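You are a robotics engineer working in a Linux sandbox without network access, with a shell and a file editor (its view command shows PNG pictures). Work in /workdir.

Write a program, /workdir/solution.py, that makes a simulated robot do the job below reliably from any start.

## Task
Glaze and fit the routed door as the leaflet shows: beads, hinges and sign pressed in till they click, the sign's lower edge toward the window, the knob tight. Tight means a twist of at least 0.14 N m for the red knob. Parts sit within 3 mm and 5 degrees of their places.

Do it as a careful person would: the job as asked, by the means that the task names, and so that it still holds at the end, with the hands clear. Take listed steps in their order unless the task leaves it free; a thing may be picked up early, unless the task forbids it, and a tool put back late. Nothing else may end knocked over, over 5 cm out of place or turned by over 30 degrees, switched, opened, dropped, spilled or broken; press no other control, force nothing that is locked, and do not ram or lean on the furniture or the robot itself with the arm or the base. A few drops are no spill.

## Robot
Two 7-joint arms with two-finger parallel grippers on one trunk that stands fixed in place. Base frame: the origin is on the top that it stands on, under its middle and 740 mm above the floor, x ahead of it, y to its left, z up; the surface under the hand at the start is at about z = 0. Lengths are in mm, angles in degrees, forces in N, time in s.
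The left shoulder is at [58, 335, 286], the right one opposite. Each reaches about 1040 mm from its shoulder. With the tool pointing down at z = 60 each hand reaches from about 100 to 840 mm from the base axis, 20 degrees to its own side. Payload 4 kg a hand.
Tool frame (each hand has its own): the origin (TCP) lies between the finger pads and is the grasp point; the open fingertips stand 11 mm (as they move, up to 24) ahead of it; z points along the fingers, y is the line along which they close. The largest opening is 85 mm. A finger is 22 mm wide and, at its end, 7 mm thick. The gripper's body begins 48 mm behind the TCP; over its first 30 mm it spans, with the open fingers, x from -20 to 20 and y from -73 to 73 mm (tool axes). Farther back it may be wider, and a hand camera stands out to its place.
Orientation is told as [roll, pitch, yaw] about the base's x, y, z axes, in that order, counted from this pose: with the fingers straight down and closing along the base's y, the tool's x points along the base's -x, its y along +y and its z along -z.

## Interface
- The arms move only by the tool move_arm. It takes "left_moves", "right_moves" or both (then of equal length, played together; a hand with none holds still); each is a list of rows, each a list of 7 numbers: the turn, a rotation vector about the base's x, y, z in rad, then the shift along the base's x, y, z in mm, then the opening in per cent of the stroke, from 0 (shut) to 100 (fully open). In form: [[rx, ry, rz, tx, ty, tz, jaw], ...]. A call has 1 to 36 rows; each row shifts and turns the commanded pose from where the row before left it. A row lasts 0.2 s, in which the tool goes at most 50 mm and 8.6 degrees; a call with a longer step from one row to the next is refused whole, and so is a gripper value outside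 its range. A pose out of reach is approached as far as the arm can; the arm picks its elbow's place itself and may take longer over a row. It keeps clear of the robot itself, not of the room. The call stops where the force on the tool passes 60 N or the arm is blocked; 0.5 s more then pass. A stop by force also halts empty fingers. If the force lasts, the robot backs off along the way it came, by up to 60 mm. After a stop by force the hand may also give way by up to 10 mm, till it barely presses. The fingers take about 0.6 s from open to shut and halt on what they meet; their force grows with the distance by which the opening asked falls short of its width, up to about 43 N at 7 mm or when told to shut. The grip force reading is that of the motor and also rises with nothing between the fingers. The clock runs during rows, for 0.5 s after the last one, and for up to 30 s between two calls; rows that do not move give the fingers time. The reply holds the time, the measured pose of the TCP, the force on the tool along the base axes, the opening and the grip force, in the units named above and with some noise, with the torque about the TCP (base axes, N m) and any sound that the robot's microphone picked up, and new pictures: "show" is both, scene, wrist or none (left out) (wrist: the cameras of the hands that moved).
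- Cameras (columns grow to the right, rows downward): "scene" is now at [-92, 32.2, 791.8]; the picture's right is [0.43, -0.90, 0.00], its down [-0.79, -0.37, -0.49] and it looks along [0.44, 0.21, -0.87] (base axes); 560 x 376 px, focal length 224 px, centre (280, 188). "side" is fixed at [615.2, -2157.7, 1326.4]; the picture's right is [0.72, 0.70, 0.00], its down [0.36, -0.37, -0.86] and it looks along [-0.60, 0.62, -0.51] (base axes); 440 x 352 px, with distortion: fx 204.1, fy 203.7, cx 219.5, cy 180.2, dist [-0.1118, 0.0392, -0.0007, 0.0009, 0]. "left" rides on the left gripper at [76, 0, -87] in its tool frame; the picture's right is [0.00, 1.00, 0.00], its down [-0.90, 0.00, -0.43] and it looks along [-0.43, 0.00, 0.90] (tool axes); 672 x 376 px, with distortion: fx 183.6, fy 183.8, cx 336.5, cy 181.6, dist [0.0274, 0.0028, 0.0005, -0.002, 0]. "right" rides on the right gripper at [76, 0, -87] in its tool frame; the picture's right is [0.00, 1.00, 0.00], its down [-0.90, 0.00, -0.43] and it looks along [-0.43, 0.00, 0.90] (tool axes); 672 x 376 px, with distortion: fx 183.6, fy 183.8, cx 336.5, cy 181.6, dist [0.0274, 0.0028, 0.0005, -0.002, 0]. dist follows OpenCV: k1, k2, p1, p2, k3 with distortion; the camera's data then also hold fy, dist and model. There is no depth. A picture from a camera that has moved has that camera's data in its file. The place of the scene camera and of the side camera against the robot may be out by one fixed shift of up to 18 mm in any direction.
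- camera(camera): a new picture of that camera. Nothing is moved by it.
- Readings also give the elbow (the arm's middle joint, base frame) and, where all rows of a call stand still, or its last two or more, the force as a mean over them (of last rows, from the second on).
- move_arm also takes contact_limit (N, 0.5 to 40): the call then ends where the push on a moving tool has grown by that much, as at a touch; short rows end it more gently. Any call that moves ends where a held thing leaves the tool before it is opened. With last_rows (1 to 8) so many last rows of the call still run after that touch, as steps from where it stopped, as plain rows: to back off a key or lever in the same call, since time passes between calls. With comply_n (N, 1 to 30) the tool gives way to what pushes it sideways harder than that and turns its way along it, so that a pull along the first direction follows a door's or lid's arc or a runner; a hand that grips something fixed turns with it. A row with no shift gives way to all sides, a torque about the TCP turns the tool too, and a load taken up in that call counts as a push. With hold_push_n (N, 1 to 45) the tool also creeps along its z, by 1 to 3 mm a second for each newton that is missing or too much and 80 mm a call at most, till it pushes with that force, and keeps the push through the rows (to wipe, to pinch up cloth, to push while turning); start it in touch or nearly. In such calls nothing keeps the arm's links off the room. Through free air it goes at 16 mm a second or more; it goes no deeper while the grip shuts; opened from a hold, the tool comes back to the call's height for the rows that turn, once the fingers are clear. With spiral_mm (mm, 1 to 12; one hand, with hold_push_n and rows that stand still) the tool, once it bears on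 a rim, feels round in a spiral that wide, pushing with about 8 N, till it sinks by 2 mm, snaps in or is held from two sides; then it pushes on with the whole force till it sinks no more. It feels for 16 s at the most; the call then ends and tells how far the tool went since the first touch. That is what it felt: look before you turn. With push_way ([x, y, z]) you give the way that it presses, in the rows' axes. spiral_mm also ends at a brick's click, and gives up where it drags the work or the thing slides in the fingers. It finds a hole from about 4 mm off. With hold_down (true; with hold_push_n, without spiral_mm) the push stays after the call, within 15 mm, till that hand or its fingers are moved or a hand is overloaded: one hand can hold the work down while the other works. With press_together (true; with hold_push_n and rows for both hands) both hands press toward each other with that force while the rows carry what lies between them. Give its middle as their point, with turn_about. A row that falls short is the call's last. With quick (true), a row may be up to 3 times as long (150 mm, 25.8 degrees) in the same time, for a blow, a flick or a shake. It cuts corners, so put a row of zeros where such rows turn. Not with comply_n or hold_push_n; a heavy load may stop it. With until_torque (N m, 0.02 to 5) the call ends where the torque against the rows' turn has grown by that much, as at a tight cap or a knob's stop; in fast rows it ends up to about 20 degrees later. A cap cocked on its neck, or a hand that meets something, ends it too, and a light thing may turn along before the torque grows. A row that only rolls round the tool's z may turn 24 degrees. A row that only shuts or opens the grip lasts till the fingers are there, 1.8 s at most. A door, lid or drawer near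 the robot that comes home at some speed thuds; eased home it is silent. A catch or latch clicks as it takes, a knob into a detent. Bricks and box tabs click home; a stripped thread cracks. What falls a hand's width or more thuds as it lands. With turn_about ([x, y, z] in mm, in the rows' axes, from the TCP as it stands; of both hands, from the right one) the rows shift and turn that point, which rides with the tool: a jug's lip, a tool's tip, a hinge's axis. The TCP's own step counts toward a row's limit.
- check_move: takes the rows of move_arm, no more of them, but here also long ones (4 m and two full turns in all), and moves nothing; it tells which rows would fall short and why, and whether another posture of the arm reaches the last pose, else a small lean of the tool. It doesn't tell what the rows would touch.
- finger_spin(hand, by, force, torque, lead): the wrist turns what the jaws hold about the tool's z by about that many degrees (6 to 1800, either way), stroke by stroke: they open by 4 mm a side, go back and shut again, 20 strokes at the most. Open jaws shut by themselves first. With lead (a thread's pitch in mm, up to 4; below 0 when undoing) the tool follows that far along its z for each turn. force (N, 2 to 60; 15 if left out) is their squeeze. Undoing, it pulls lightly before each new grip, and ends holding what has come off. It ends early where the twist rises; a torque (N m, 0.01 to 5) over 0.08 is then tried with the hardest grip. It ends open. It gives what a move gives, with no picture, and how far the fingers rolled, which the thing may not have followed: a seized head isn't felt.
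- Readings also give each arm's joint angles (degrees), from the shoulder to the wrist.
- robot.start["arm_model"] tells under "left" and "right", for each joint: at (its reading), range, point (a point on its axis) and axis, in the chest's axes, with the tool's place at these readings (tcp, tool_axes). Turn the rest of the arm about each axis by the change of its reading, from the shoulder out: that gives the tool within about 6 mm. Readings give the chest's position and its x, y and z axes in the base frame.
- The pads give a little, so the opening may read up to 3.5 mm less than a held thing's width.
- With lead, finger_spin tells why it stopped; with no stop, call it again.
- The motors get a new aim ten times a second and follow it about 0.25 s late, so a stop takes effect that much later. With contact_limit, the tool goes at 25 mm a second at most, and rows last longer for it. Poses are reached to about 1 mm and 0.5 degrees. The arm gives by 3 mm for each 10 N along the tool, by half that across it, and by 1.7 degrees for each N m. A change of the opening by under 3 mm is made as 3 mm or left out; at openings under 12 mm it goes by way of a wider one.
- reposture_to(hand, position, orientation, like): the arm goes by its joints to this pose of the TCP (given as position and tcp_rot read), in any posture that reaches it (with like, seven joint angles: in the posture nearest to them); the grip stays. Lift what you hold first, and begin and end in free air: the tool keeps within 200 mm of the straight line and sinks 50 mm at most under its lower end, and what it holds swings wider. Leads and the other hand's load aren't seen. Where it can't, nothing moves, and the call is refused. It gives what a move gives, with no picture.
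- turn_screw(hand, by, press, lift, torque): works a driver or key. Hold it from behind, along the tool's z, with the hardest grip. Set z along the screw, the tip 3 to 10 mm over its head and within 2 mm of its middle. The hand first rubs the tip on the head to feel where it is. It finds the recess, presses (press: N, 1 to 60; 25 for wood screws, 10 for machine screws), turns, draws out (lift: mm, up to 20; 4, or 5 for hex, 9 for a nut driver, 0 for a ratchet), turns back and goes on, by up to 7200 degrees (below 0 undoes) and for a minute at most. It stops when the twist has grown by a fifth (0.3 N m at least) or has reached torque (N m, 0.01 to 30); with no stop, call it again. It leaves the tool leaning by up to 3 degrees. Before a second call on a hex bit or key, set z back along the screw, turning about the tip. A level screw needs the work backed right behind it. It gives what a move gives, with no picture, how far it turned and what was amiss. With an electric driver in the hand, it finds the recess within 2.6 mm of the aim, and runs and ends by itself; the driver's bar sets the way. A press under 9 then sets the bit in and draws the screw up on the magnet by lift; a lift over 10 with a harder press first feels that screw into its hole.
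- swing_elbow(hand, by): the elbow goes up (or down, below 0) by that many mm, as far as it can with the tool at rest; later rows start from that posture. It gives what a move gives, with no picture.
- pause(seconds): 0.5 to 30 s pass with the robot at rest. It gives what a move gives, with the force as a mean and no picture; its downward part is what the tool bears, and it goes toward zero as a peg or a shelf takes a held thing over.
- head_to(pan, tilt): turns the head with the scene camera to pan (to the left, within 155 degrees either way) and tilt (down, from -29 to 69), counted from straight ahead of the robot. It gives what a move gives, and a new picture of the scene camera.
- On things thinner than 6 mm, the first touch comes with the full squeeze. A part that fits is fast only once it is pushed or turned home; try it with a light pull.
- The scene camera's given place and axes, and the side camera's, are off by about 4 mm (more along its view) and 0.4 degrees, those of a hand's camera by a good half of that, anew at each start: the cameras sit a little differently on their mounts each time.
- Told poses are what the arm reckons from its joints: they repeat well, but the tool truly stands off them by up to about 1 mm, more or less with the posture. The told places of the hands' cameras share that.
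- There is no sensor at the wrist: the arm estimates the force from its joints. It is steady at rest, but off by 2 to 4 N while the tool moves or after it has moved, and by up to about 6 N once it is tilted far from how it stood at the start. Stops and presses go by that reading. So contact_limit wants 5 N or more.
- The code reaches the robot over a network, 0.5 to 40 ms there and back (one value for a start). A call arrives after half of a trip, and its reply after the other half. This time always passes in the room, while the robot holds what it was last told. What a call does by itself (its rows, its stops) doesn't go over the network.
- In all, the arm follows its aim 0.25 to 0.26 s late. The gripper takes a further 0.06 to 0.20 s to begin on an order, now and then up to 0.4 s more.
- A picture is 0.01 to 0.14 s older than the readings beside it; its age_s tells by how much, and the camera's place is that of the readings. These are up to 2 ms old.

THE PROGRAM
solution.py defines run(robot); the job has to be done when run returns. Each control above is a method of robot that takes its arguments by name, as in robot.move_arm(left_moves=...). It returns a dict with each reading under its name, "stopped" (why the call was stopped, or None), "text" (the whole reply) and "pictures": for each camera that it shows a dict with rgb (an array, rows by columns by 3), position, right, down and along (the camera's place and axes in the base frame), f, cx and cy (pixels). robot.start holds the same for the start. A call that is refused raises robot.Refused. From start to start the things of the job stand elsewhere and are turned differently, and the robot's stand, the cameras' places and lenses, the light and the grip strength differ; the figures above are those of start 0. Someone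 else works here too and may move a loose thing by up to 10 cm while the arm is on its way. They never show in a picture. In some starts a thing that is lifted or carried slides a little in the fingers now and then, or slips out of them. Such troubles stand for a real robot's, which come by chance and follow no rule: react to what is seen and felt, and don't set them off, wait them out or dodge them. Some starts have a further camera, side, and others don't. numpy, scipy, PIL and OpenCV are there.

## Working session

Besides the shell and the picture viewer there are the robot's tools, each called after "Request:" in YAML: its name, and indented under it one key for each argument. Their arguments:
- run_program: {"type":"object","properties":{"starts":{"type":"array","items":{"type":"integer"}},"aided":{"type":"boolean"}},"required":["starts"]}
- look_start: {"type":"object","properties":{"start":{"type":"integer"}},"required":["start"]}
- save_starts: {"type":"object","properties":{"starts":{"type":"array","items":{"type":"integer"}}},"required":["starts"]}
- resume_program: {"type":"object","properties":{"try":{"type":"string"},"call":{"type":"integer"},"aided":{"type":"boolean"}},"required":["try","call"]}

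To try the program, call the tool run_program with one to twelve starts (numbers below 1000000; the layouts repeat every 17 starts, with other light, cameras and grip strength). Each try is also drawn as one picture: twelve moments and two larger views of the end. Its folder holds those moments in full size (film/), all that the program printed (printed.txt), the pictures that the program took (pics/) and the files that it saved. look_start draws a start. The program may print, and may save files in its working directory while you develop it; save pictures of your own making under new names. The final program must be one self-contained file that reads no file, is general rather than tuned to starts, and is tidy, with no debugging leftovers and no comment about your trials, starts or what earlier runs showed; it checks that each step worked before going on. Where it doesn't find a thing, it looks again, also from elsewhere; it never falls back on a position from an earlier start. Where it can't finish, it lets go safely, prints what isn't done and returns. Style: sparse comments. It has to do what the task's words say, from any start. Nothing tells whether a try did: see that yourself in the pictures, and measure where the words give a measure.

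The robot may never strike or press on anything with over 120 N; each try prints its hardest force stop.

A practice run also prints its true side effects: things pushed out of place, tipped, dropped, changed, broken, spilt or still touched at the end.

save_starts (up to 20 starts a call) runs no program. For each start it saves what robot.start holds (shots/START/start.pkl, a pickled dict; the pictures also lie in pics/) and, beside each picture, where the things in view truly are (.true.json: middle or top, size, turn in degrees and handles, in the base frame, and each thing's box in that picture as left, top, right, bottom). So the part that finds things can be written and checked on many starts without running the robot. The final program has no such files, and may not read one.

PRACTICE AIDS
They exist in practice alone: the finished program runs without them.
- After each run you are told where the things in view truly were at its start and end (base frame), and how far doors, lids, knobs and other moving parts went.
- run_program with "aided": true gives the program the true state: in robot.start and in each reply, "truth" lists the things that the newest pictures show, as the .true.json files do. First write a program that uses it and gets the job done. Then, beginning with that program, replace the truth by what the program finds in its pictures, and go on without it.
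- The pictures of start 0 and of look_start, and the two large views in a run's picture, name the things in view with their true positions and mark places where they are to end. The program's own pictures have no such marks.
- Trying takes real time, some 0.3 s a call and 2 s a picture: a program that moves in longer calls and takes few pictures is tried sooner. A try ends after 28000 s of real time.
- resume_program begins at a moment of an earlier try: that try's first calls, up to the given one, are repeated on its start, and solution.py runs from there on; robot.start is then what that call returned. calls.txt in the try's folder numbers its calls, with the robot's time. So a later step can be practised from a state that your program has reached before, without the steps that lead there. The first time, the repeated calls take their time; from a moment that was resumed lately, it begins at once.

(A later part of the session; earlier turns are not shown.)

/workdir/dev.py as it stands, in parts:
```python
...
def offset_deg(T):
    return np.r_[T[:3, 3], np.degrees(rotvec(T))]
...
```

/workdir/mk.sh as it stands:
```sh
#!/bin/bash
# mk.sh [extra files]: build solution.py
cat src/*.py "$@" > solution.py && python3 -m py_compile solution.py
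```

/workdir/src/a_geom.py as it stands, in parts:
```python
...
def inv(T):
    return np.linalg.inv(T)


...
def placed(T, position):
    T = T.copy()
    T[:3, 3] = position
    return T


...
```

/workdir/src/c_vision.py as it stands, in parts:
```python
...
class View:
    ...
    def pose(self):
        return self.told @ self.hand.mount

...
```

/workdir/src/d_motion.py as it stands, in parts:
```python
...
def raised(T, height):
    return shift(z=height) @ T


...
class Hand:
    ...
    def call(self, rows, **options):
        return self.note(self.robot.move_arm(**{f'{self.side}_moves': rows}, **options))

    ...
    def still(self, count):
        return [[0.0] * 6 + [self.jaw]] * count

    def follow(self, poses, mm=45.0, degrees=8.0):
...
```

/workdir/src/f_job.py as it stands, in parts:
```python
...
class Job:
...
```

Request:
run_program:
  starts: [0,5]

```text
start 0: the program ran to its end; ended at 355 s after 346 calls; force stops 0; side effects: glaze pane is still touched; picture: runs/016_start0/film.png
truly, at the start (base frame, mm): window pane middle [211.0, 521.0, 16.0], turned -84.0 degrees; long glazing bead middle [381.0, -11.0, 9.0], turned -2.0 degrees; long glazing bead middle [380.0, -44.0, 9.0], turned -2.0 degrees; short glazing bead middle [439.0, -146.0, 6.0], turned -2.0 degrees; short glazing bead middle [146.0, 16.0, 6.0], turned -74.0 degrees; first aid sign middle [349.0, -98.0, 6.0], turned 102.0 degrees; knock-in hinge middle [170.0, 688.0, 13.0], turned 86.0 degrees; knock-in hinge middle [548.0, 580.0, 13.0], turned 109.0 degrees; red knob middle [201.0, -79.0, 16.0], turned -100.0 degrees; hinge block middle [390.0, 600.0, 8.0], turned -90.0 degrees; routed door frame middle [350.0, 210.0, 21.0], turned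 -90.0 degrees; pane rest middle [315.0, 509.0, 7.0], turned 11.0 degrees; leaflet middle [615.0, 177.0, 133.0], turned -87.0 degrees; end board middle [360.0, -266.0, 46.0], turned -90.0 degrees; end board middle [360.0, -310.0, 46.0], turned -90.0 degrees
truly, at the end (base frame, mm): window pane middle [349.0, 211.0, 31.0], turned 90.0 degrees; long glazing bead middle [381.0, -11.0, 9.0], turned -2.0 degrees; long glazing bead middle [380.0, -44.0, 9.0], turned -2.0 degrees; short glazing bead middle [439.0, -146.0, 6.0], turned -2.0 degrees; short glazing bead middle [146.0, 16.0, 6.0], turned -74.0 degrees; first aid sign middle [349.0, -98.0, 6.0], turned 102.0 degrees; knock-in hinge middle [170.0, 688.0, 13.0], turned 86.0 degrees; knock-in hinge middle [548.0, 580.0, 13.0], turned 109.0 degrees; red knob middle [201.0, -79.0, 16.0], turned -100.0 degrees; routed door frame middle [350.0, 211.0, 21.0], turned -90.0 degrees; leaflet middle [615.0, 177.0, 133.0], turned -87.0 degrees; guard rail middle [200.0, -585.0, 6.0], turned 0.0 degrees; pane rest middle [315.0, 509.0, 7.0], turned 10.0 degrees; plain side middle [360.0, -486.0, 41.0], turned 180.0 degrees; guard rail middle [245.0, -680.0, 6.0], turned 0.0 degrees; hinge side middle [360.0, -435.0, 47.0], turned 180.0 degrees
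Stopped: the pane did not go in. Not done: pane, long bead, long bead, short bead, short bead, sign, hinge, hinge, knob.

start 5: the program ran to its end; ended at 1267 s after 3693 calls; force stops 0; side effects: none; picture: runs/016_start5/film.png
truly, at the start (base frame, mm): window pane middle [250.0, 552.0, 21.0], turned -172.0 degrees; long glazing bead middle [178.0, 350.0, 6.0], turned -97.0 degrees; long glazing bead middle [124.0, 86.0, 6.0], turned -79.0 degrees; short glazing bead middle [308.0, 14.0, 6.0], turned -6.0 degrees; short glazing bead middle [419.0, -56.0, 6.0], turned 83.0 degrees; first aid sign middle [423.0, 73.0, 6.0], turned 112.0 degrees; knock-in hinge middle [214.0, 736.0, 13.0], turned 154.0 degrees; knock-in hinge middle [487.0, 592.0, 13.0], turned 88.0 degrees; red knob middle [230.0, -18.0, 16.0], turned 158.0 degrees; leaflet middle [613.0, 290.0, 133.0], turned -86.0 degrees; end board middle [360.0, -166.0, 46.0], turned -90.0 degrees; routed door frame middle [350.0, 310.0, 21.0], turned -90.0 degrees; pane rest middle [316.0, 576.0, 7.0], turned 6.0 degrees; end board middle [360.0, -210.0, 46.0], turned -90.0 degrees; hinge block middle [390.0, 700.0, 8.0], turned -90.0 degrees; grooved shelf middle [360.0, -254.0, 42.0], turned -90.0 degrees
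truly, at the end (base frame, mm): window pane middle [351.0, 309.0, 21.0], turned 90.0 degrees; long glazing bead middle [403.0, 309.0, 25.0], turned -90.0 degrees; long glazing bead middle [298.0, 310.0, 25.0], turned 90.0 degrees; short glazing bead middle [351.0, 399.0, 25.0], turned -90.0 degrees; short glazing bead middle [350.0, 220.0, 25.0], turned -90.0 degrees; first aid sign middle [351.0, 432.0, 27.0], turned -91.0 degrees; knock-in hinge middle [436.0, 224.0, 31.0], turned -90.0 degrees; red knob middle [270.0, 310.0, 45.0], turned 177.0 degrees; routed door frame middle [350.0, 309.0, 21.0], turned -90.0 degrees; pane rest middle [316.0, 576.0, 7.0], turned 6.0 degrees; leaflet middle [613.0, 290.0, 133.0], turned -86.0 degrees; hinge block middle [390.0, 700.0, 8.0], turned -90.0 degrees
Stopped: found no place to look from. Not done: knob.
```

```bash
cd /workdir; cut -c1-200 runs/016_start0/trace.txt | head -34; echo; grep -v "check" runs/016_start5/trace.txt | cut -c1-190 | head -190
```

```text
[20 24s cpu2] calibrated right [-0.04  0.63 -2.7  -0.14  0.01 -0.09] door [350.09 209.99   0.22   0.    -0.    -0.07] leaflets [array([175.09, -43.9 ,   3.07]), array([ 186.04, -848.89,   -2.93])] wal
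[34 50s cpu3] calibrated left [ 4.14 -0.98  3.2   0.16 -0.17 -0.15] door [350.78 209.89   0.22  -0.    -0.01  -0.02] leaflets [array([174.37, -43.95,   3.02]), array([ 184.61, -848.95,   -2.98])] wall
[43 61s cpu4] found pane [212.58 521.72   8.71] [ 0.47 -9.93  5.78] like 0.93 [11, 12, 13]
[43 61s cpu4] pick left cost 3.32 lean 15.56 offset 0 fits True
[46 68s cpu4] pregrasp 14 [-0.86  0.    0.26  0.08  0.18  0.07] like 0.94
[54 78s cpu4] shut 66.10 off [0.02 0.3  0.15] [ 0.8 -0.9 -1. ]
[55 79s cpu4]   along -0.39
[55 79s cpu4] held 15 [-1.41  0.01  1.68  0.   -0.45  0.  ]
[59 89s cpu5]   along 1.67
[59 89s cpu5] in hand 16 [-1.35  0.    5.74  0.   -0.7   0.  ] like 0.70 0.77
[59 89s cpu5] door [-0.03 -0.09  0.31 -0.05 -0.05 -0.06] 0.13
[67 97s cpu5] seat (0, 0) at [ 0.3  -0.35  4.21 -0.2  -0.1   0.06] [-1.6 -2.2  0.2] True
[67 97s cpu5] not in 4.22 [-1.6 -2.2  0.2]
[69 98s cpu5]   along 2.04
[69 98s cpu5] in hand 17 [-1.39  0.01  6.53  0.   -1.07  0.  ] like 0.69 0.79
[69 98s cpu5] door [-0.18 -0.06  0.54 -0.04 -0.05  0.01] 0.14
[77 106s cpu5] seat (0, 0) at [-0.03  0.21  4.21 -0.2  -0.1   0.15] [-0.5 -1.5 -0.9] True
[77 106s cpu5] not in 4.22 [-0.5 -1.5 -0.9]
[79 108s cpu5]   along 1.69
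[79 108s cpu5] in hand 18 [-1.37  0.    5.77  0.   -0.61  0.01] like 0.70 0.78
[79 108s cpu5] door [ 0.13  0.22  0.36 -0.05 -0.05 -0.04] 0.16
[87 116s cpu5] seat (0.8, 0.8) at [ 0.26  1.33  4.42 -0.1   0.1   0.13] [-0.2 -2.3 -1.5] True
[87 116s cpu5] not in 4.42 [-0.2 -2.3 -1.5]
[89 117s cpu5]   along 1.86
[89 117s cpu5] in hand 19 [-1.31  0.    6.    0.   -0.83  0.01] like 0.69 0.79
[89 117s cpu5] door [ 0.57  0.74  0.41 -0.03 -0.05  0.05] 0.14
[97 125s cpu5] seat (-0.8, -0.8) at [-0.45 -0.61  4.42 -0.1   0.2   0.11] [ 0.  -0.4  0.4] True
[97 125s cpu5] not in 4.42 [ 0.  -0.4  0.4]
[98 126s cpu5] TROUBLE the pane did not go in
[101 128s cpu5]   along 3.76
[101 128s cpu5] in hand 20 [-0.51  0.01  8.09  0.   -0.3   0.  ] like 0.62 0.79
[101 128s cpu5] door [-0.01 -0.15  0.34 -0.03 -0.05 -0.05] 0.16
[109 136s cpu5] seat (0, 0) at [-0.39  0.2   6.64  0.3  -0.1  -0.2 ] [-0.6 -1.3  1.6] True
[109 136s cpu5] not in 6.62 [-0.6 -1.3  1.6]

[20 30s cpu2] calibrated right [-1.5   1.43  5.04  0.18  0.09  0.02] door [350.5  309.13  -0.02  -0.    -0.01  -0.  ] leaflets [array([169.07, -27.68,   2.99]), array([ 188.99, -917.68,   -0
[34 58s cpu3] calibrated left [-0.17 -0.89 -4.13 -0.17 -0.06  0.02] door [350.14 309.59  -0.02  -0.    -0.01  -0.11] leaflets [array([169.49, -27.83,   3.1 ]), array([ 191.07, -917.79,    0.
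[43 70s cpu4] found pane [251.63 552.34  13.55] [-7.49 -7.65 98.01] like 0.91 [11, 12, 13]
[43 70s cpu4] pick left cost 0.73 lean 3.47 offset 0 fits True
[46 75s cpu4] pregrasp 14 [-0.43  0.08  0.29  0.02 -0.06  0.27] like 0.92
[54 85s cpu4] shut 65.90 off [-0.5   0.29  0.28] [-0.7 -1.5  0.4]
[55 86s cpu5]   along -0.25
[55 86s cpu5] held 15 [-1.06 -0.01  1.74  0.   -1.28 -0.01]
[57 90s cpu5] TROUBLE the pane slipped out of the left hand
[66 101s cpu6] found pane [290.81 445.74  24.  ] [  0.    -0.   140.57] like 0.92 [16, 17, 18]
[66 101s cpu6] pick left cost 0.87 lean 0.00 offset 0 fits True
[69 104s cpu6] pregrasp 19 [-0.37  0.09  0.53  0.02  0.06  0.16] like 0.94
[77 115s cpu6] shut 65.90 off [ 0.03 -0.19  0.01] [-1.5 -0.1 -0.8]
[78 116s cpu6]   along -0.11
[78 116s cpu6] held 20 [-0.9   0.    1.67  0.   -0.98  0.  ]
[81 122s cpu6]   along -0.49
[81 122s cpu6] in hand 21 [-1.3   0.01  1.96  0.   -1.38  0.  ] like 0.94 0.95
[81 122s cpu6] door [-0.34 -0.24 -0.05 -0.03 -0.02  0.05] 0.08
[89 130s cpu6] seat (0, 0) at [ 0.43 -0.58  0.27  0.2  -0.   -0.24] [-0.4 -0.3 -1.9] True
[90 132s cpu6] pressed [ 1.03 -0.98 -0.63  0.2  -0.   -0.14] [-1.  -0.9  1.3] False
[91 133s cpu6] released [-1.2 -0.1 -0.1]
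[93 135s cpu6] placed 22 [ 0.98 -0.59 -0.09 -0.   -0.01 -0.14] 0.92
[102 145s cpu8] found long bead [177.92 349.65   5.5 ] [72.32 64.32 64.32] like 0.85 [23, 24, 25]
[102 145s cpu9] pick right cost 19.42 lean 6.00 offset 56 fits False
[107 158s cpu9] pregrasp 26 [-0.49  0.83  0.01  0.   -0.04  0.03] like 0.96
[115 169s cpu9] shut 17.30 off [ 1.   -0.28 -0.45] [ 1.8 -2.   1.1]
[116 170s cpu10]   along -1.04
[116 170s cpu10] held 27 [-0.8   0.02 -0.41 -0.   -0.36  0.02]
[116 170s cpu10] handover [370.   0.  95.] offset 0 pitch 0.00
[119 176s cpu10]   along -2.14
[119 176s cpu10] in hand 28 [-1.87  0.02  9.18 -0.   -5.7   0.01] like 0.92 0.94
[119 176s cpu10] door [ 1.79 -1.22 -0.18  0.02 -0.   -0.16] 0.11
[124 183s cpu10] pregrasp 30 [-0.12  1.44  0.95  0.   -0.08  0.4 ] like 0.80
[132 194s cpu10] shut 11.20 off [-0.2  -0.19 -0.2 ] [-3.1  0.6 -0.6]
[133 195s cpu10]   along -0.58
[133 195s cpu10] held 31 [-4.41  0.01 -6.37  0.    6.52  0.01]
[140 206s cpu10]   along -1.78
[140 206s cpu10] in hand 32 [-1.17  0.02  1.36  0.   -0.57  0.02] like 0.88 0.91
[140 206s cpu10] door [-0.87  0.43  0.14 -0.01  0.01 -0.  ] 0.06
[148 214s cpu10] seat (0, 0) at [ 0.65 -0.19  2.7   0.2   0.    0.02] [-1.3 -0.7  1.7] True
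[149 217s cpu10]    >> heard: snap
[149 217s cpu10] pressed [ 0.69  0.31 -2.3   0.2  -0.1   0.12] [-2.3  1.1  2.2] True
[150 219s cpu10] released [-0.5  1.1  1.6]
[152 221s cpu10] placed 33 [ 0.2   0.06 -0.01 -0.   -0.02 -0.05] 0.78
[161 232s cpu12] found long bead [124.02  86.46   5.5 ] [63.9  77.06 77.06] like 0.86 [34, 35, 36]
[161 232s cpu100] pick left cost 16.13 lean 0.00 offset -56 fits False
[164 268s cpu100] pregrasp 37 [-0.13 -0.15  0.04  0.   -0.07 -0.01] like 0.90
[172 278s cpu100] shut 17.30 off [-0.1   0.08  0.14] [-0.7  0.3 -0.8]
[173 279s cpu100]   along -0.29
[173 279s cpu100] held 38 [-0.6   0.01  1.08  0.   -0.32  0.  ]
[173 279s cpu101] handover [370.   0.  95.] offset 16 pitch 0.00
[176 285s cpu101]   along -0.09
[176 285s cpu101] in hand 39 [ 1.24  0.01 -4.71  0.    1.16  0.  ] like 0.90 0.89
[176 285s cpu101] door [0. 0. 0. 0. 0. 0.] inf
[181 291s cpu101] pregrasp 41 [ 0.77  1.09  0.46  0.01 -0.13 -0.4 ] like 0.82
[189 302s cpu101] shut 10.90 off [ 0.67  0.66 -0.27] [ 1.  -0.5 -0.4]
[190 303s cpu101]   along -0.36
[190 303s cpu101] held 42 [-1.16  0.01 -4.7   0.    3.31  0.01]
[197 315s cpu101]   along -0.53
[197 315s cpu101] in hand 43 [-0.85  0.03 -0.3   0.    0.33  0.03] like 0.89 0.88
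[197 315s cpu101] door [ 0.17 -0.    0.16 -0.01 -0.    0.05] 0.05
[205 323s cpu101] seat (0, 0) at [ 0.24 -0.02  1.17  0.    0.    0.27] [-0.7 -0.4  1.3] True
[206 327s cpu101]    >> heard: snap
[206 327s cpu101] pressed [-1.1  -0.47 -1.9  -0.1   0.1   0.27] [-1.3 -2.4  3.2] True
[207 328s cpu101] released [-0.6  0.5  0.9]
[209 330s cpu101] placed 44 [ 0.7  -0.32 -0.    0.   -0.    0.23] 0.79
[218 341s cpu103] found short bead [308.12  13.55   5.5 ] [72.   64.86 64.86] like 0.87 [45, 46, 47]
[218 341s cpu132] pick right cost 14.29 lean 6.00 offset -34 fits False
[221 373s cpu132] pregrasp 48 [ 0.02 -0.16  0.09  0.   -0.    0.01] like 0.92
[229 384s cpu132] shut 16.80 off [ 0.63 -0.4  -0.06] [-1.  -1.   0.4]
[230 384s cpu132]   along 0.04
[230 384s cpu133] held 49 [ 1.96  0.02 -1.01  0.   -3.31  0.  ]
[230 384s cpu133] handover [370.   0.  95.] offset 0 pitch 6.00
[233 389s cpu133]   along 0.20
[233 389s cpu133] in hand 50 [ 4.92  0.02 -0.04  0.   -7.5   0.  ] like 0.89 0.94
[233 389s cpu133] door [-0.32 -0.51  0.1   0.02  0.    0.02] 0.10
[238 396s cpu133] pregrasp 52 [-0.22  0.87  0.03  0.   -0.01 -0.81] like 0.84
[246 407s cpu133] shut 11.20 off [-0.35  0.18  0.08] [-3.2  0.7 -0.1]
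[247 407s cpu133]   along 0.03
[247 407s cpu133] held 53 [ 0.    0.01  0.74  0.   -0.67  0.01]
[254 418s cpu133]   along -1.28
[254 418s cpu133] in hand 54 [-0.5  -0.    6.03 -0.   -0.72 -0.  ] like 0.74 0.79
[254 418s cpu133] door [-0.36  0.4   0.08 -0.02 -0.    0.07] 0.09
[262 426s cpu133] seat (0, 0) at [ 0.73 -0.47 15.02  0.2   0.4  -0.1 ] [-1.6 -0.5  1.6] True
[262 426s cpu133] not in 15.04 [-1.6 -0.5  1.6]
[264 428s cpu133]   along -1.79
[264 428s cpu133] in hand 55 [-1.05 -0.01  5.08 -0.    0.32 -0.  ] like 0.75 0.81
[264 428s cpu133] door [-0.18  0.12  0.23 -0.03  0.    0.  ] 0.09
[272 436s cpu133] seat (0, 0) at [ 0.83 -0.26  3.25 -0.   -0.2  -0.22] [-0.9  0.4  2. ] True
[273 439s cpu133]    >> heard: snap
[273 439s cpu133] pressed [-0.46 -0.36 -2.56 -0.   -0.   -0.22] [-1.9  0.3  2.4] True
[274 441s cpu133] released [-0.7 -0.4  1.7]
[276 443s cpu133] placed 56 [-1.04 -0.65 -0.   -0.01  0.   -0.1 ] 0.69
[285 453s cpu135] found short bead [418.78 -55.93   5.5 ] [  7.25 123.82 123.82] like 0.86 [57, 58, 59]
[285 453s cpu151] pick left cost 14.38 lean 6.00 offset -34 fits False
[288 473s cpu151] pregrasp 60 [-0.03 -0.08  0.03  0.    0.12  0.2 ] like 0.85
[296 483s cpu151] shut 17.30 off [-0.11  0.13  0.33] [-1.9  0.1  0.5]
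[297 484s cpu151]   along -3.35
[297 484s cpu151] held 61 [-2.66  0.   -1.91 -0.    0.99  0.  ]
[297 484s cpu152] handover [370.   0.  95.] offset 0 pitch 6.00
[300 488s cpu152]   along -1.77
[300 488s cpu152] in hand 62 [-1.63 -0.   -1.05  0.    1.63 -0.  ] like 0.92 0.95
[300 488s cpu152] door [-0.   -0.37 -0.    0.   -0.    0.09] inf
[305 495s cpu152] pregrasp 64 [-0.75  0.67  1.61  0.   -0.01  0.18] like 0.77
[313 505s cpu152] shut 10.90 off [ 0.21 -0.1  -0.26] [ 1.  -0.4 -0.2]
[314 506s cpu152]   along -0.87
[314 506s cpu152] held 65 [-0.1   0.   -0.74  0.    0.11  0.  ]
[321 520s cpu152]   along -0.72
[321 520s cpu152] in hand 66 [-0.17 -0.01 -0.5  -0.   -0.1  -0.  ] like 0.83 0.82
[321 520s cpu152] door [ 0.75 -0.16 -0.34 -0.01  0.   -0.01] 0.07
[329 529s cpu152] seat (0, 0) at [ 0.28  1.01  0.17  0.    0.1  -0.11] [ 1.2 -2.5  2.2] True
[330 532s cpu152]    >> heard: snap
[330 532s cpu152] pressed [ 0.58  0.31 -2.13  0.    0.1  -0.11] [ 0.5 -2.6  2.5] True
[331 534s cpu152] released [ 1.2 -1.1  1.1]
[333 536s cpu152] placed 67 [-1.32 -0.19  0.01 -0.    0.    0.04] 0.74
[342 546s cpu154] found sign [423.19  71.92   5.8 ] [  -0.    -0.  -158.3] like 0.95 [68, 69, 70]
[342 546s cpu154] pick left cost 3.05 lean 0.00 offset 0 fits True
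[348 563s cpu154] pregrasp 71 [-0.07  0.57  0.03 -0.01  0.05  0.09] like 0.95
[356 574s cpu154] shut 25.90 off [ 0.14 -0.19 -0.6 ] [-0.7 -0.9  0.5]
[357 574s cpu154]   along -0.19
[357 574s cpu154] held 72 [-0.35  0.    0.25 -0.    0.14  0.  ]
[360 581s cpu154]   along -0.48
[360 581s cpu154] in hand 73 [-1.59  0.   -0.83 -0.    2.04  0.  ] like 0.94 0.95
[360 581s cpu154] door [-0.69  0.29  0.24 -0.01  0.    0.02] 0.06
[368 589s cpu154] seat (0, 0) at [ 0.12  0.21  1.37  0.    0.2  -0.23] [-1.8 -1.4  0.2] True
[369 591s cpu154]    >> heard: snap
[369 591s cpu154] pressed [-0.03 -0.21 -0.03  0.2  -0.2  -0.23] [-2.2 -0.2  1.7] True
[370 593s cpu154] released [-1.7  0.9  1.2]
[372 594s cpu155] placed 74 [ 0.37  0.11  0.01 -0.   -0.04 -0.05] 0.93
[381 604s cpu156] found hinge [497.33 590.9   10.16] [-38.21   0.7  173.81] like 0.91 [75, 76, 77]
[381 604s cpu157] pick left cost 2.80 lean 18.80 offset 0 fits True
[384 612s cpu157] pregrasp 78 [-0.71 -0.04  0.14  0.02  0.04  0.02] like 0.94
[392 623s cpu157] shut 40.00 off [-0.82  0.31 -0.16] [-1.2 -1.1 -0.5]
[393 623s cpu157]   along 0.41
[393 623s cpu157] held 79 [ 0.75  0.    0.51  0.   -2.1  -0.  ]
[396 631s cpu157]   along 0.63
[396 631s cpu157] in hand 80 [ 1.05 -0.   -0.59 -0.   -1.26 -0.  ] like 0.96 0.98
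[396 631s cpu157] door [ 0.41 -0.21  0.17 -0.   -0.01 -0.06] 0.08
[404 638s cpu157] seat (0, 0) at [-0.75 -0.26  9.64  0.1   0.2  -0.16] [-2.  -0.8  1.1] True
[404 638s cpu157] not in 9.65 [-2.  -0.8  1.1]
[406 640s cpu157]   along 1.25
[406 640s cpu157] in hand 81 [ 0.8   0.    2.62  0.   -1.13 -0.  ] like 0.94 0.96
[406 640s cpu157] door [-0.26  0.1   0.35 -0.   -0.01  0.01] 0.06
[414 648s cpu157] seat (0, 0) at [-0.33 -0.07  9.85  0.1  -0.1   0.03] [-1.1 -2.   1.1] True
[414 648s cpu157] not in 9.85 [-1.1 -2.   1.1]
[416 650s cpu157]   along 1.30
[416 650s cpu157] in hand 82 [ 1.3  -0.    1.16  0.   -1.06 -0.  ] like 0.95 0.94
[416 650s cpu157] door [ 0.04  0.01  0.12 -0.   -0.01 -0.03] 0.05
[424 658s cpu157] seat (0.8, 0.8) at [ 0.89  0.46  9.75  0.1  -0.1   0.05] [-0.5 -1.3  1.7] True
[424 658s cpu157] not in 9.75 [-0.5 -1.3  1.7]
[426 659s cpu157]   along 0.97
[426 659s cpu157] in hand 83 [ 0.61  0.    0.69  0.    0.81 -0.  ] like 0.94 0.97
[426 659s cpu157] door [-0.02 -0.08  0.13 -0.   -0.01  0.  ] 0.06
[434 667s cpu157] seat (-0.8, -0.8) at [-0.33 -1.68  9.65  0.1  -0.   -0.05] [-0.8  0.   1.6] True
[434 667s cpu157] not in 9.65 [-0.8  0.   1.6]
[435 668s cpu157] TROUBLE the hinge did not go in
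[438 670s cpu157]   along 0.42
[438 670s cpu157] in hand 84 [ 1.02  0.   -0.75  0.   -1.47  0.  ] like 0.94 0.93
[438 670s cpu157] door [ 0.04  0.03  0.03  0.   -0.01  0.04] 0.09
[446 678s cpu157] seat (0, 0) at [-0.32  0.94  9.75  0.1  -0.   -0.09] [-1.2 -0.8  1. ] True
[446 678s cpu157] not in 9.75 [-1.2 -0.8  1. ]
[448 680s cpu157]   along 0.38
[448 680s cpu157] in hand 85 [ 1.16 -0.01 -1.2  -0.   -1.63 -0.  ] like 0.93 0.92
[448 680s cpu157] door [ 0.26  0.01  0.23 -0.   -0.01  0.01] 0.06
[453 685s cpu157] seat (0, 0) at [-0.07 -0.07  9.65  0.1  -0.   -0.1 ] [-0.8  0.1  1.5] True
[453 685s cpu157] not in 9.65 [-0.8  0.1  1.5]
[455 686s cpu157]   along 0.62
[455 686s cpu157] in hand 86 [ 1.09 -0.   -0.81 -0.   -1.39  0.  ] like 0.95 0.95
[455 686s cpu157] door [-0.17 -0.21  0.1   0.   -0.01  0.03] 0.08
[463 694s cpu157] seat (0.8, 0.8) at [ 0.98  1.4   9.65 -0.3  -0.1  -0.16] [-0.5 -0.5  1.2] True
[463 694s cpu157] not in 9.65 [-0.5 -0.5  1.2]
[465 696s cpu157]   along 1.21
[465 696s cpu157] in hand 87 [ 1.3  -0.    1.62  0.   -1.9  -0.  ] like 0.95 0.94
[465 696s cpu157] door [-0.26  0.29  0.21 -0.   -0.01 -0.06] 0.05
[473 704s cpu157] seat (-0.8, -0.8) at [-1.34 -0.9   8.05  0.1  -0.1   0.43] [-1.  -0.5  1.1] True
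[473 704s cpu157] not in 8.05 [-1.  -0.5  1.1]
[474 705s cpu157] TROUBLE the hinge did not go in
[477 707s cpu157]   along 0.39
[477 707s cpu157] in hand 88 [ 0.82 -0.01 -0.81 -0.   -1.23 -0.  ] like 0.94 0.93
[477 707s cpu157] door [ 0.14 -0.07  0.06  0.   -0.01  0.  ] 0.12
[485 715s cpu157] seat (0, 0) at [ 0.67 -0.45  9.56  0.1  -0.2  -0.17] [-1.5  0.4  1.5] True
[485 715s cpu157] not in 9.55 [-1.5  0.4  1.5]
[487 716s cpu157]   along 1.48
[487 716s cpu157] in hand 89 [ 0.45 -0.    1.54  0.    2.17 -0.  ] like 0.91 0.90
[487 716s cpu157] door [ 0.06 -0.05  0.21 -0.   -0.01  0.01] 0.06
[495 724s cpu157] seat (0, 0) at [ 0.43  0.19  9.45  0.3  -0.   -0.06] [ 0.1 -1.4  0.9] True
[495 724s cpu157] not in 9.45 [ 0.1 -1.4  0.9]
[497 726s cpu158]   along 1.49
[497 726s cpu158] in hand 90 [ 0.13  0.    1.86  0.    2.85 -0.  ] like 0.94 0.92
[497 726s cpu158] door [ 0.17 -0.1   0.01  0.   -0.01  0.03] 0.07
```

```bash
cd /workdir; grep -v "check\|along\|door \[\|not in\|in hand" runs/016_start5/trace.txt | cut -c1-170 | sed -n '/^\[50[0-9]/,$p' | head -90; grep -c check runs/016_start5/trace.txt; grep check runs/016_start5/trace.txt | cut -c1-420 | awk 'NR<4 || NR%600==0'; cut -d' ' -f4 runs/016_start5/calls.txt | sort | uniq -c; ls -l --time-style=full-iso runs/016_start0 runs/016_start5 | grep "v001\|v074\|v040\|trace\|v120\|v100\|v050" | cut -c30-
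```

```text
[505 734s cpu158] seat (0.8, 0.8) at [ 0.96  0.4   9.54  0.    0.3  -0.22] [-1.  -0.1  0.5] True
[515 743s cpu158] seat (-0.8, -0.8) at [-0.46 -0.77  9.04  0.2   0.2  -0.17] [-0.7 -0.7  0.3] True
[516 744s cpu158] TROUBLE the hinge did not go in
[527 754s cpu158] seat (0, 0) at [ 0.88 -0.79  9.15  0.1  -0.1   0.27] [-1.1 -0.4  0.7] True
[537 764s cpu158] seat (0, 0) at [-0.57 -0.75  9.26 -0.3  -0.2   0.27] [-0.5 -0.9  0.6] True
[547 773s cpu158] seat (0.8, 0.8) at [0.91 0.98 9.14 0.1  0.2  0.11] [-0.4  0.1 -0.5] True
[557 784s cpu158] seat (-0.8, -0.8) at [-1.84 -0.48  0.65  0.1  -0.1  -0.05] [-2.5  1.   1.3] True
[558 786s cpu158]    >> heard: snap
[558 786s cpu158] pressed [-1.9  -0.03 -1.24  0.2  -0.4   0.06] [-2.2  1.4  2.4] True
[559 788s cpu158] released [-1.1  0.6  1.2]
[561 789s cpu158] placed 96 [-1.38  0.52 -0.01  0.01 -0.01  0.06] 0.80
[570 800s cpu160] found hinge [219.1  745.35  10.16] [  25.22   15.51 -114.71] like 0.90 [97, 98, 99]
[570 800s cpu160] pick left cost 6.03 lean 18.80 offset 0 fits True
[573 804s cpu160] pregrasp 100 [ 0.57 -0.25  0.09  0.03 -0.   -0.44] like 0.91
[581 815s cpu160] shut 40.00 off [-0.94  0.53  0.4 ] [-1.3 -0.6  0.6]
[582 816s cpu160] held 101 [-2.9  -0.    4.89 -0.   -0.37  0.  ]
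[594 836s cpu161] seat (0, 0) at [-0.98 -0.32  8.16 -0.    0.2   0.02] [-0.2  0.1  0.5] True
[604 845s cpu161] seat (0, 0) at [ 0.24  0.43  9.87 -0.    0.1   0.08] [-1.4  0.6  1.7] True
[614 855s cpu161] seat (0.8, 0.8) at [ 0.48  1.17  9.96 -0.1   0.3  -0.14] [-0.3 -0.5  0.9] True
[624 864s cpu161] seat (-0.8, -0.8) at [-1.19 -0.81  8.58  0.1  -0.1   0.1 ] [-1.9  0.   1.2] True
[625 865s cpu161] TROUBLE the hinge did not go in
[636 875s cpu161] seat (0, 0) at [ 0.56 -0.29  9.77 -0.1  -0.    0.18] [-1.9  0.5  0.5] True
[646 884s cpu161] seat (0, 0) at [-0.31  0.46  9.46  0.2   0.2  -0.01] [-1.9 -1.3  0.9] True
[656 894s cpu161] seat (0.8, 0.8) at [ 0.98  1.09  9.86 -0.2   0.2   0.12] [-0.6 -0.5  1.2] True
[666 904s cpu161] seat (-0.8, -0.8) at [-1.46 -0.61  7.78  0.2  -0.1  -0.21] [-1.2  0.   0.3] True
[667 904s cpu161] TROUBLE the hinge did not go in
[678 914s cpu161] seat (0, 0) at [-0.28  0.55  9.46  0.    0.2  -0.01] [-2.3 -1.1  1.6] True
[688 924s cpu161] seat (0, 0) at [ 0.4  -0.42  9.6  -0.2  -0.4  -0.06] [-1.9 -0.2  1.7] True
[698 933s cpu161] seat (0.8, 0.8) at [1.2  1.09 9.57 0.3  0.1  0.01] [-1.6 -1.1  2. ] True
[708 943s cpu162] seat (-0.8, -0.8) at [-0.84 -0.39  7.78 -0.   -0.1  -0.  ] [-0.8 -0.1 -0.2] True
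[709 944s cpu162] TROUBLE the hinge did not go in
[720 954s cpu162] seat (0, 0) at [-0.55 -0.35  7.98 -0.2  -0.1   0.04] [-1.6 -0.4 -0.6] True
[730 964s cpu162] seat (0, 0) at [ 0.33 -0.44  9.39 -0.   -0.2  -0.11] [-1.4  0.1 -0.4] True
[740 973s cpu162] seat (0.8, 0.8) at [ 1.07  0.99  9.49 -0.1  -0.2   0.22] [-1.5  0.   1.4] True
[750 983s cpu162] seat (-0.8, -0.8) at [ 0.19 -0.76  9.87  0.   -0.    0.24] [-1.   0.3  0.9] True
[751 984s cpu162] TROUBLE the hinge did not go in
[762 994s cpu162] seat (0, 0) at [ 0.46  0.42  9.48 -0.   -0.1  -0.14] [-1.3  0.   0.7] True
[772 1004s cpu162] seat (0, 0) at [-0.74 -0.15  0.69 -0.1  -0.3   0.26] [-1.9  0.4  0.7] True
[773 1006s cpu162]    >> heard: snap
[773 1006s cpu162] pressed [-1.34 -0.06 -1.72  0.1  -0.1   0.08] [-2.7  0.2  2.1] True
[774 1008s cpu162] released [-1.3  0.1  0.8]
[776 1010s cpu162] placed 120 [-1.15 -0.1  -0.04  0.    0.01  0.08] 0.84
[785 1020s cpu164] found knob [229.31 -18.35  -0.  ] [-0.   -0.   12.46] like 0.98 [121, 122, 123]
[785 1020s cpu164] pick right cost 1.40 lean 0.00 offset 0 fits True
[790 1034s cpu164] pregrasp 124 [-0.73 -0.23 -0.04 -0.   -0.    0.18] like 0.96
[798 1044s cpu164] shut 31.70 off [-0.03  0.34 -0.21] [-1.  -2.  -0.8]
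[799 1045s cpu164] held 125 [ 1.28  0.   -1.05  0.   -0.52  0.  ]
[810 1057s cpu164] seat (0, 0) at [-0.73  0.28  6.04  0.1  -0.1  -0.07] [-0.9 -1.1  0.4] True
[811 1059s cpu164] pressed [-0.73  0.18  6.04  0.1  -0.1  -0.07] [-1.1 -0.8  0.2] False
[812 1081s cpu164] spin 360.00 3  [   0.8     1.3    -0.3    -0.16    0.47 -179.7 ] -68.80
[813 1086s cpu164]    >> right hand out of reach, approached as far as the arm can: row 18 (row 18: joint 7 at its end (1 is at the shoulder); short by 0.0 mm and 8.0 deg
[813 1086s cpu164] TROUBLE the right hand fell short by 2 mm and 50 degrees
[1293 1086s cpu178] TROUBLE found no place to look from
[1773 1086s cpu189] TROUBLE found no place to look from
[2253 1086s cpu200] TROUBLE found no place to look from
[2733 1086s cpu212] TROUBLE found no place to look from
[3213 1086s cpu224] TROUBLE found no place to look from
[3693 1086s cpu236] TROUBLE found no place to look from
2880
[814 1086s cpu165]    check right [ 199.9  -572.59  300.  ] lean 0.00 right hand would fall short: row 1, 4 (row 1: joint 7 at its end (1 is at the shoulder); short by 22.0 mm and 0.0 degrees; another posture of the arm reaches the last pose)
[815 1086s cpu165]    check right [ 199.9  -572.59  300.  ] lean 0.00 right hand would fall short: row 1, 5 (row 1: joint 7 at its end (1 is at the shoulder); short by 46.0 mm and 0.0 degrees; another posture of the arm reaches the last pose)
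[816 1086s cpu165]    check right [ 199.9  -572.59  300.  ] lean 0.00 right hand would fall short: row 1 (row 1: joint 7 at its end (1 is at the shoulder); short by 22.0 mm and 0.0 degrees; another posture of the arm reaches the last pose)
[1413 1086s cpu181]    check right [ 199.9  -572.59  300.  ] lean 0.00 right hand would fall short: row 1 (row 1: joint 7 at its end (1 is at the shoulder); short by 162.0 mm and 0.0 degrees; another posture of the arm reaches the last pose)
[2013 1086s cpu195]    check right [ 199.9  -572.59  300.  ] lean 0.00 right hand would fall short: row 1 (row 1: joint 7 at its end (1 is at the shoulder); short by 92.0 mm and 0.0 degrees; another posture of the arm reaches the last pose)
[2613 1086s cpu209]    check right [ 199.9  -572.59  300.  ] lean 0.00 right hand would fall short: row 1 (row 1: joint 7 at its end (1 is at the shoulder); short by 162.0 mm and 0.0 degrees; another posture of the arm reaches the last pose)
[3213 1086s cpu224]    check right [ 199.9  -572.59  300.  ] lean 0.00 right hand would fall short: row 1 (row 1: joint 7 at its end (1 is at the shoulder); short by 92.0 mm and 0.0 degrees; another posture of the arm reaches the last pose)
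   2964 check_move
      1 finger_spin
    728 move_arm
826 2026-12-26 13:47:41.141974790 +0000 trace.txt
056 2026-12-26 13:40:13.492263746 +0000 v001.pkl
436 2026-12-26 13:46:53.705755621 +0000 v040.pkl
829 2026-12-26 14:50:31.303789128 +0000 trace.txt
056 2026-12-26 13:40:13.910552245 +0000 v001.pkl
269 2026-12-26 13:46:44.930059414 +0000 v040.pkl
443 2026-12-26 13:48:57.836008246 +0000 v050.pkl
268 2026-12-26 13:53:04.599858953 +0000 v074.pkl
268 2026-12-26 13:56:57.592603144 +0000 v100.pkl
268 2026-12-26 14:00:48.088922518 +0000 v120.pkl
```

```bash
cd /workdir
cat > body.py <<'E'
def run(robot):
    Job(robot); h = _job[0].hands[0]; h.jaw = 0
    G = raised(h.pose, 20)
    def e(): return offset_deg(placed(h.pose @ inv(G), h.pose[:3, 3] - G[:3, 3]))
    def mv(d, n=1, st=1, **k): h.call([[0, 0, 0, *map(float, np.array(d) / n), 0]] * n + h.still(st), **k); print('  mv', np.array(d, float), n, st, '->', e())
    mv((0, 0, 20))
    for i in range(2): h.call(h.still(1)); print('  still', e())
    for i in range(5): h.follow([G]); print('settle', e())
    for i in range(5): mv(-e()[:3])
    for d in (.2, .2, .2, .2, -.2, -.2, -.2, -.2, -.2, -.2, 1, 1, -1, -1): mv((d, 0, 0))
    for i in range(3): mv((0, 0, -3))
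    mv((0, 0, 9)); mv((0, 0, -9), 3, 0, contact_limit=8); mv((0, 0, 9)); mv((0, 0, -9), 6, 0, contact_limit=8)
E
./mk.sh dev.py body.py
```

```text
(no output)
```

Request:
resume_program:
  try: "014_start0"
  call: 111

```text
start 0: the program ran to its end; ended at 173 s after 34 calls; force stops 0; side effects: glaze long0 is still touched; picture: runs/017_start0/film.png
truly, at the start (base frame, mm): window pane middle [211.0, 521.0, 16.0], turned -84.0 degrees; long glazing bead middle [381.0, -11.0, 9.0], turned -2.0 degrees; long glazing bead middle [380.0, -44.0, 9.0], turned -2.0 degrees; short glazing bead middle [439.0, -146.0, 6.0], turned -2.0 degrees; short glazing bead middle [146.0, 16.0, 6.0], turned -74.0 degrees; first aid sign middle [349.0, -98.0, 6.0], turned 102.0 degrees; knock-in hinge middle [170.0, 688.0, 13.0], turned 86.0 degrees; knock-in hinge middle [548.0, 580.0, 13.0], turned 109.0 degrees; red knob middle [201.0, -79.0, 16.0], turned -100.0 degrees; hinge block middle [390.0, 600.0, 8.0], turned -90.0 degrees; routed door frame middle [350.0, 210.0, 21.0], turned -90.0 degrees; pane rest middle [315.0, 509.0, 7.0], turned 11.0 degrees; leaflet middle [615.0, 177.0, 133.0], turned -87.0 degrees; end board middle [360.0, -266.0, 46.0], turned -90.0 degrees; end board middle [360.0, -310.0, 46.0], turned -90.0 degrees
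truly, at the end (base frame, mm): window pane middle [351.0, 211.0, 21.0], turned -91.0 degrees; long glazing bead middle [403.0, 209.0, 37.0], turned 89.0 degrees; long glazing bead middle [380.0, -44.0, 9.0], turned -2.0 degrees; short glazing bead middle [439.0, -146.0, 6.0], turned -2.0 degrees; short glazing bead middle [146.0, 16.0, 6.0], turned -74.0 degrees; first aid sign middle [349.0, -98.0, 6.0], turned 102.0 degrees; knock-in hinge middle [170.0, 688.0, 13.0], turned 86.0 degrees; knock-in hinge middle [548.0, 580.0, 13.0], turned 109.0 degrees; red knob middle [201.0, -79.0, 16.0], turned -100.0 degrees; routed door frame middle [350.0, 210.0, 21.0], turned -90.0 degrees; leaflet middle [615.0, 177.0, 133.0], turned -87.0 degrees; guard rail middle [200.0, -585.0, 6.0], turned 0.0 degrees; plain side middle [360.0, -486.0, 41.0], turned 180.0 degrees; guard rail middle [245.0, -680.0, 6.0], turned 0.0 degrees; pane rest middle [315.0, 509.0, 7.0], turned 10.0 degrees; hinge side middle [360.0, -435.0, 47.0], turned 180.0 degrees
  mv [ 0.  0. 20.] 1 1 -> [ 0.3  0.3 -0.4  0.4  0.2  0. ]
  still [ 0.2  0.3 -0.6  0.4  0.2  0. ]
  still [ 0.2  0.3 -0.6  0.4  0.2  0. ]
settle [ 0.7 -0.4  0.3  0.  -0.   0. ]
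settle [ 0.   0.6  0.4  0.  -0.   0. ]
settle [-0.3 -0.8 -0.7  0.  -0.   0. ]
settle [ 0.2  0.5  0.3  0.  -0.   0. ]
settle [ 0.1  0.6  0.2  0.  -0.   0. ]
  mv [-0.1 -0.6 -0.2] 1 1 -> [-0.4 -0.7  0.   0.  -0.   0. ]
  mv [ 0.4  0.7 -0. ] 1 1 -> [ 0.6 -0.2  0.   0.  -0.   0. ]
  mv [-0.6  0.2 -0. ] 1 1 -> [ 0.   0.4  0.   0.  -0.   0. ]
  mv [-0.  -0.4 -0. ] 1 1 -> [-0.6  0.   0.   0.  -0.   0. ]
  mv [ 0.6 -0.  -0. ] 1 1 -> [ 0.1  0.  -0.3  0.  -0.   0. ]
  mv [0.2 0.  0. ] 1 1 -> [ 0.2  0.  -0.1  0.  -0.   0. ]
  mv [0.2 0.  0. ] 1 1 -> [ 0.2  0.  -0.2  0.  -0.   0. ]
  mv [0.2 0.  0. ] 1 1 -> [ 0.2  0.  -0.2  0.  -0.   0. ]
  mv [0.2 0.  0. ] 1 1 -> [ 1.   0.1 -0.3  0.  -0.   0. ]
  mv [-0.2  0.   0. ] 1 1 -> [ 1.   0.1 -0.3  0.  -0.   0. ]
  mv [-0.2  0.   0. ] 1 1 -> [ 1.   0.1 -0.3  0.  -0.   0. ]
  mv [-0.2  0.   0. ] 1 1 -> [ 0.1 -0.2 -0.3  0.  -0.   0. ]
  mv [-0.2  0.   0. ] 1 1 -> [ 0.1 -0.2 -0.4  0.  -0.   0. ]
  mv [-0.2  0.   0. ] 1 1 -> [ 0.1 -0.2 -0.4  0.  -0.   0. ]
  mv [-0.2  0.   0. ] 1 1 -> [ 0.1 -0.2 -0.4  0.  -0.   0. ]
  mv [1. 0. 0.] 1 1 -> [ 0.1 -0.2 -0.4  0.  -0.   0. ]
  mv [1. 0. 0.] 1 1 -> [ 1.7 -0.1 -0.3  0.  -0.   0. ]
  mv [-1.  0.  0.] 1 1 -> [ 0.9 -0.7 -0.6  0.  -0.   0. ]
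  mv [-1.  0.  0.] 1 1 -> [ 0.   0.1 -0.2  0.  -0.   0. ]
  mv [ 0.  0. -3.] 1 1 -> [ 0.2 -0.3 -3.1  0.  -0.   0. ]
  mv [ 0.  0. -3.] 1 1 -> [ 0.1 -0.4 -6.3  0.  -0.   0. ]
  mv [ 0.  0. -3.] 1 1 -> [ 0.1 -0.3 -9.3  0.  -0.   0. ]
  mv [0. 0. 9.] 1 1 -> [-0.1 -0.3  0.   0.  -0.   0. ]
  mv [ 0.  0. -9.] 3 0 -> [-1.   0.2 -9.4  0.  -0.   0. ]
  mv [0. 0. 9.] 1 1 -> [-0.8 -0.1  0.2  0.  -0.   0. ]
  mv [ 0.  0. -9.] 6 0 -> [ 0.  -0.2 -8.6  0.  -0.   0. ]
```

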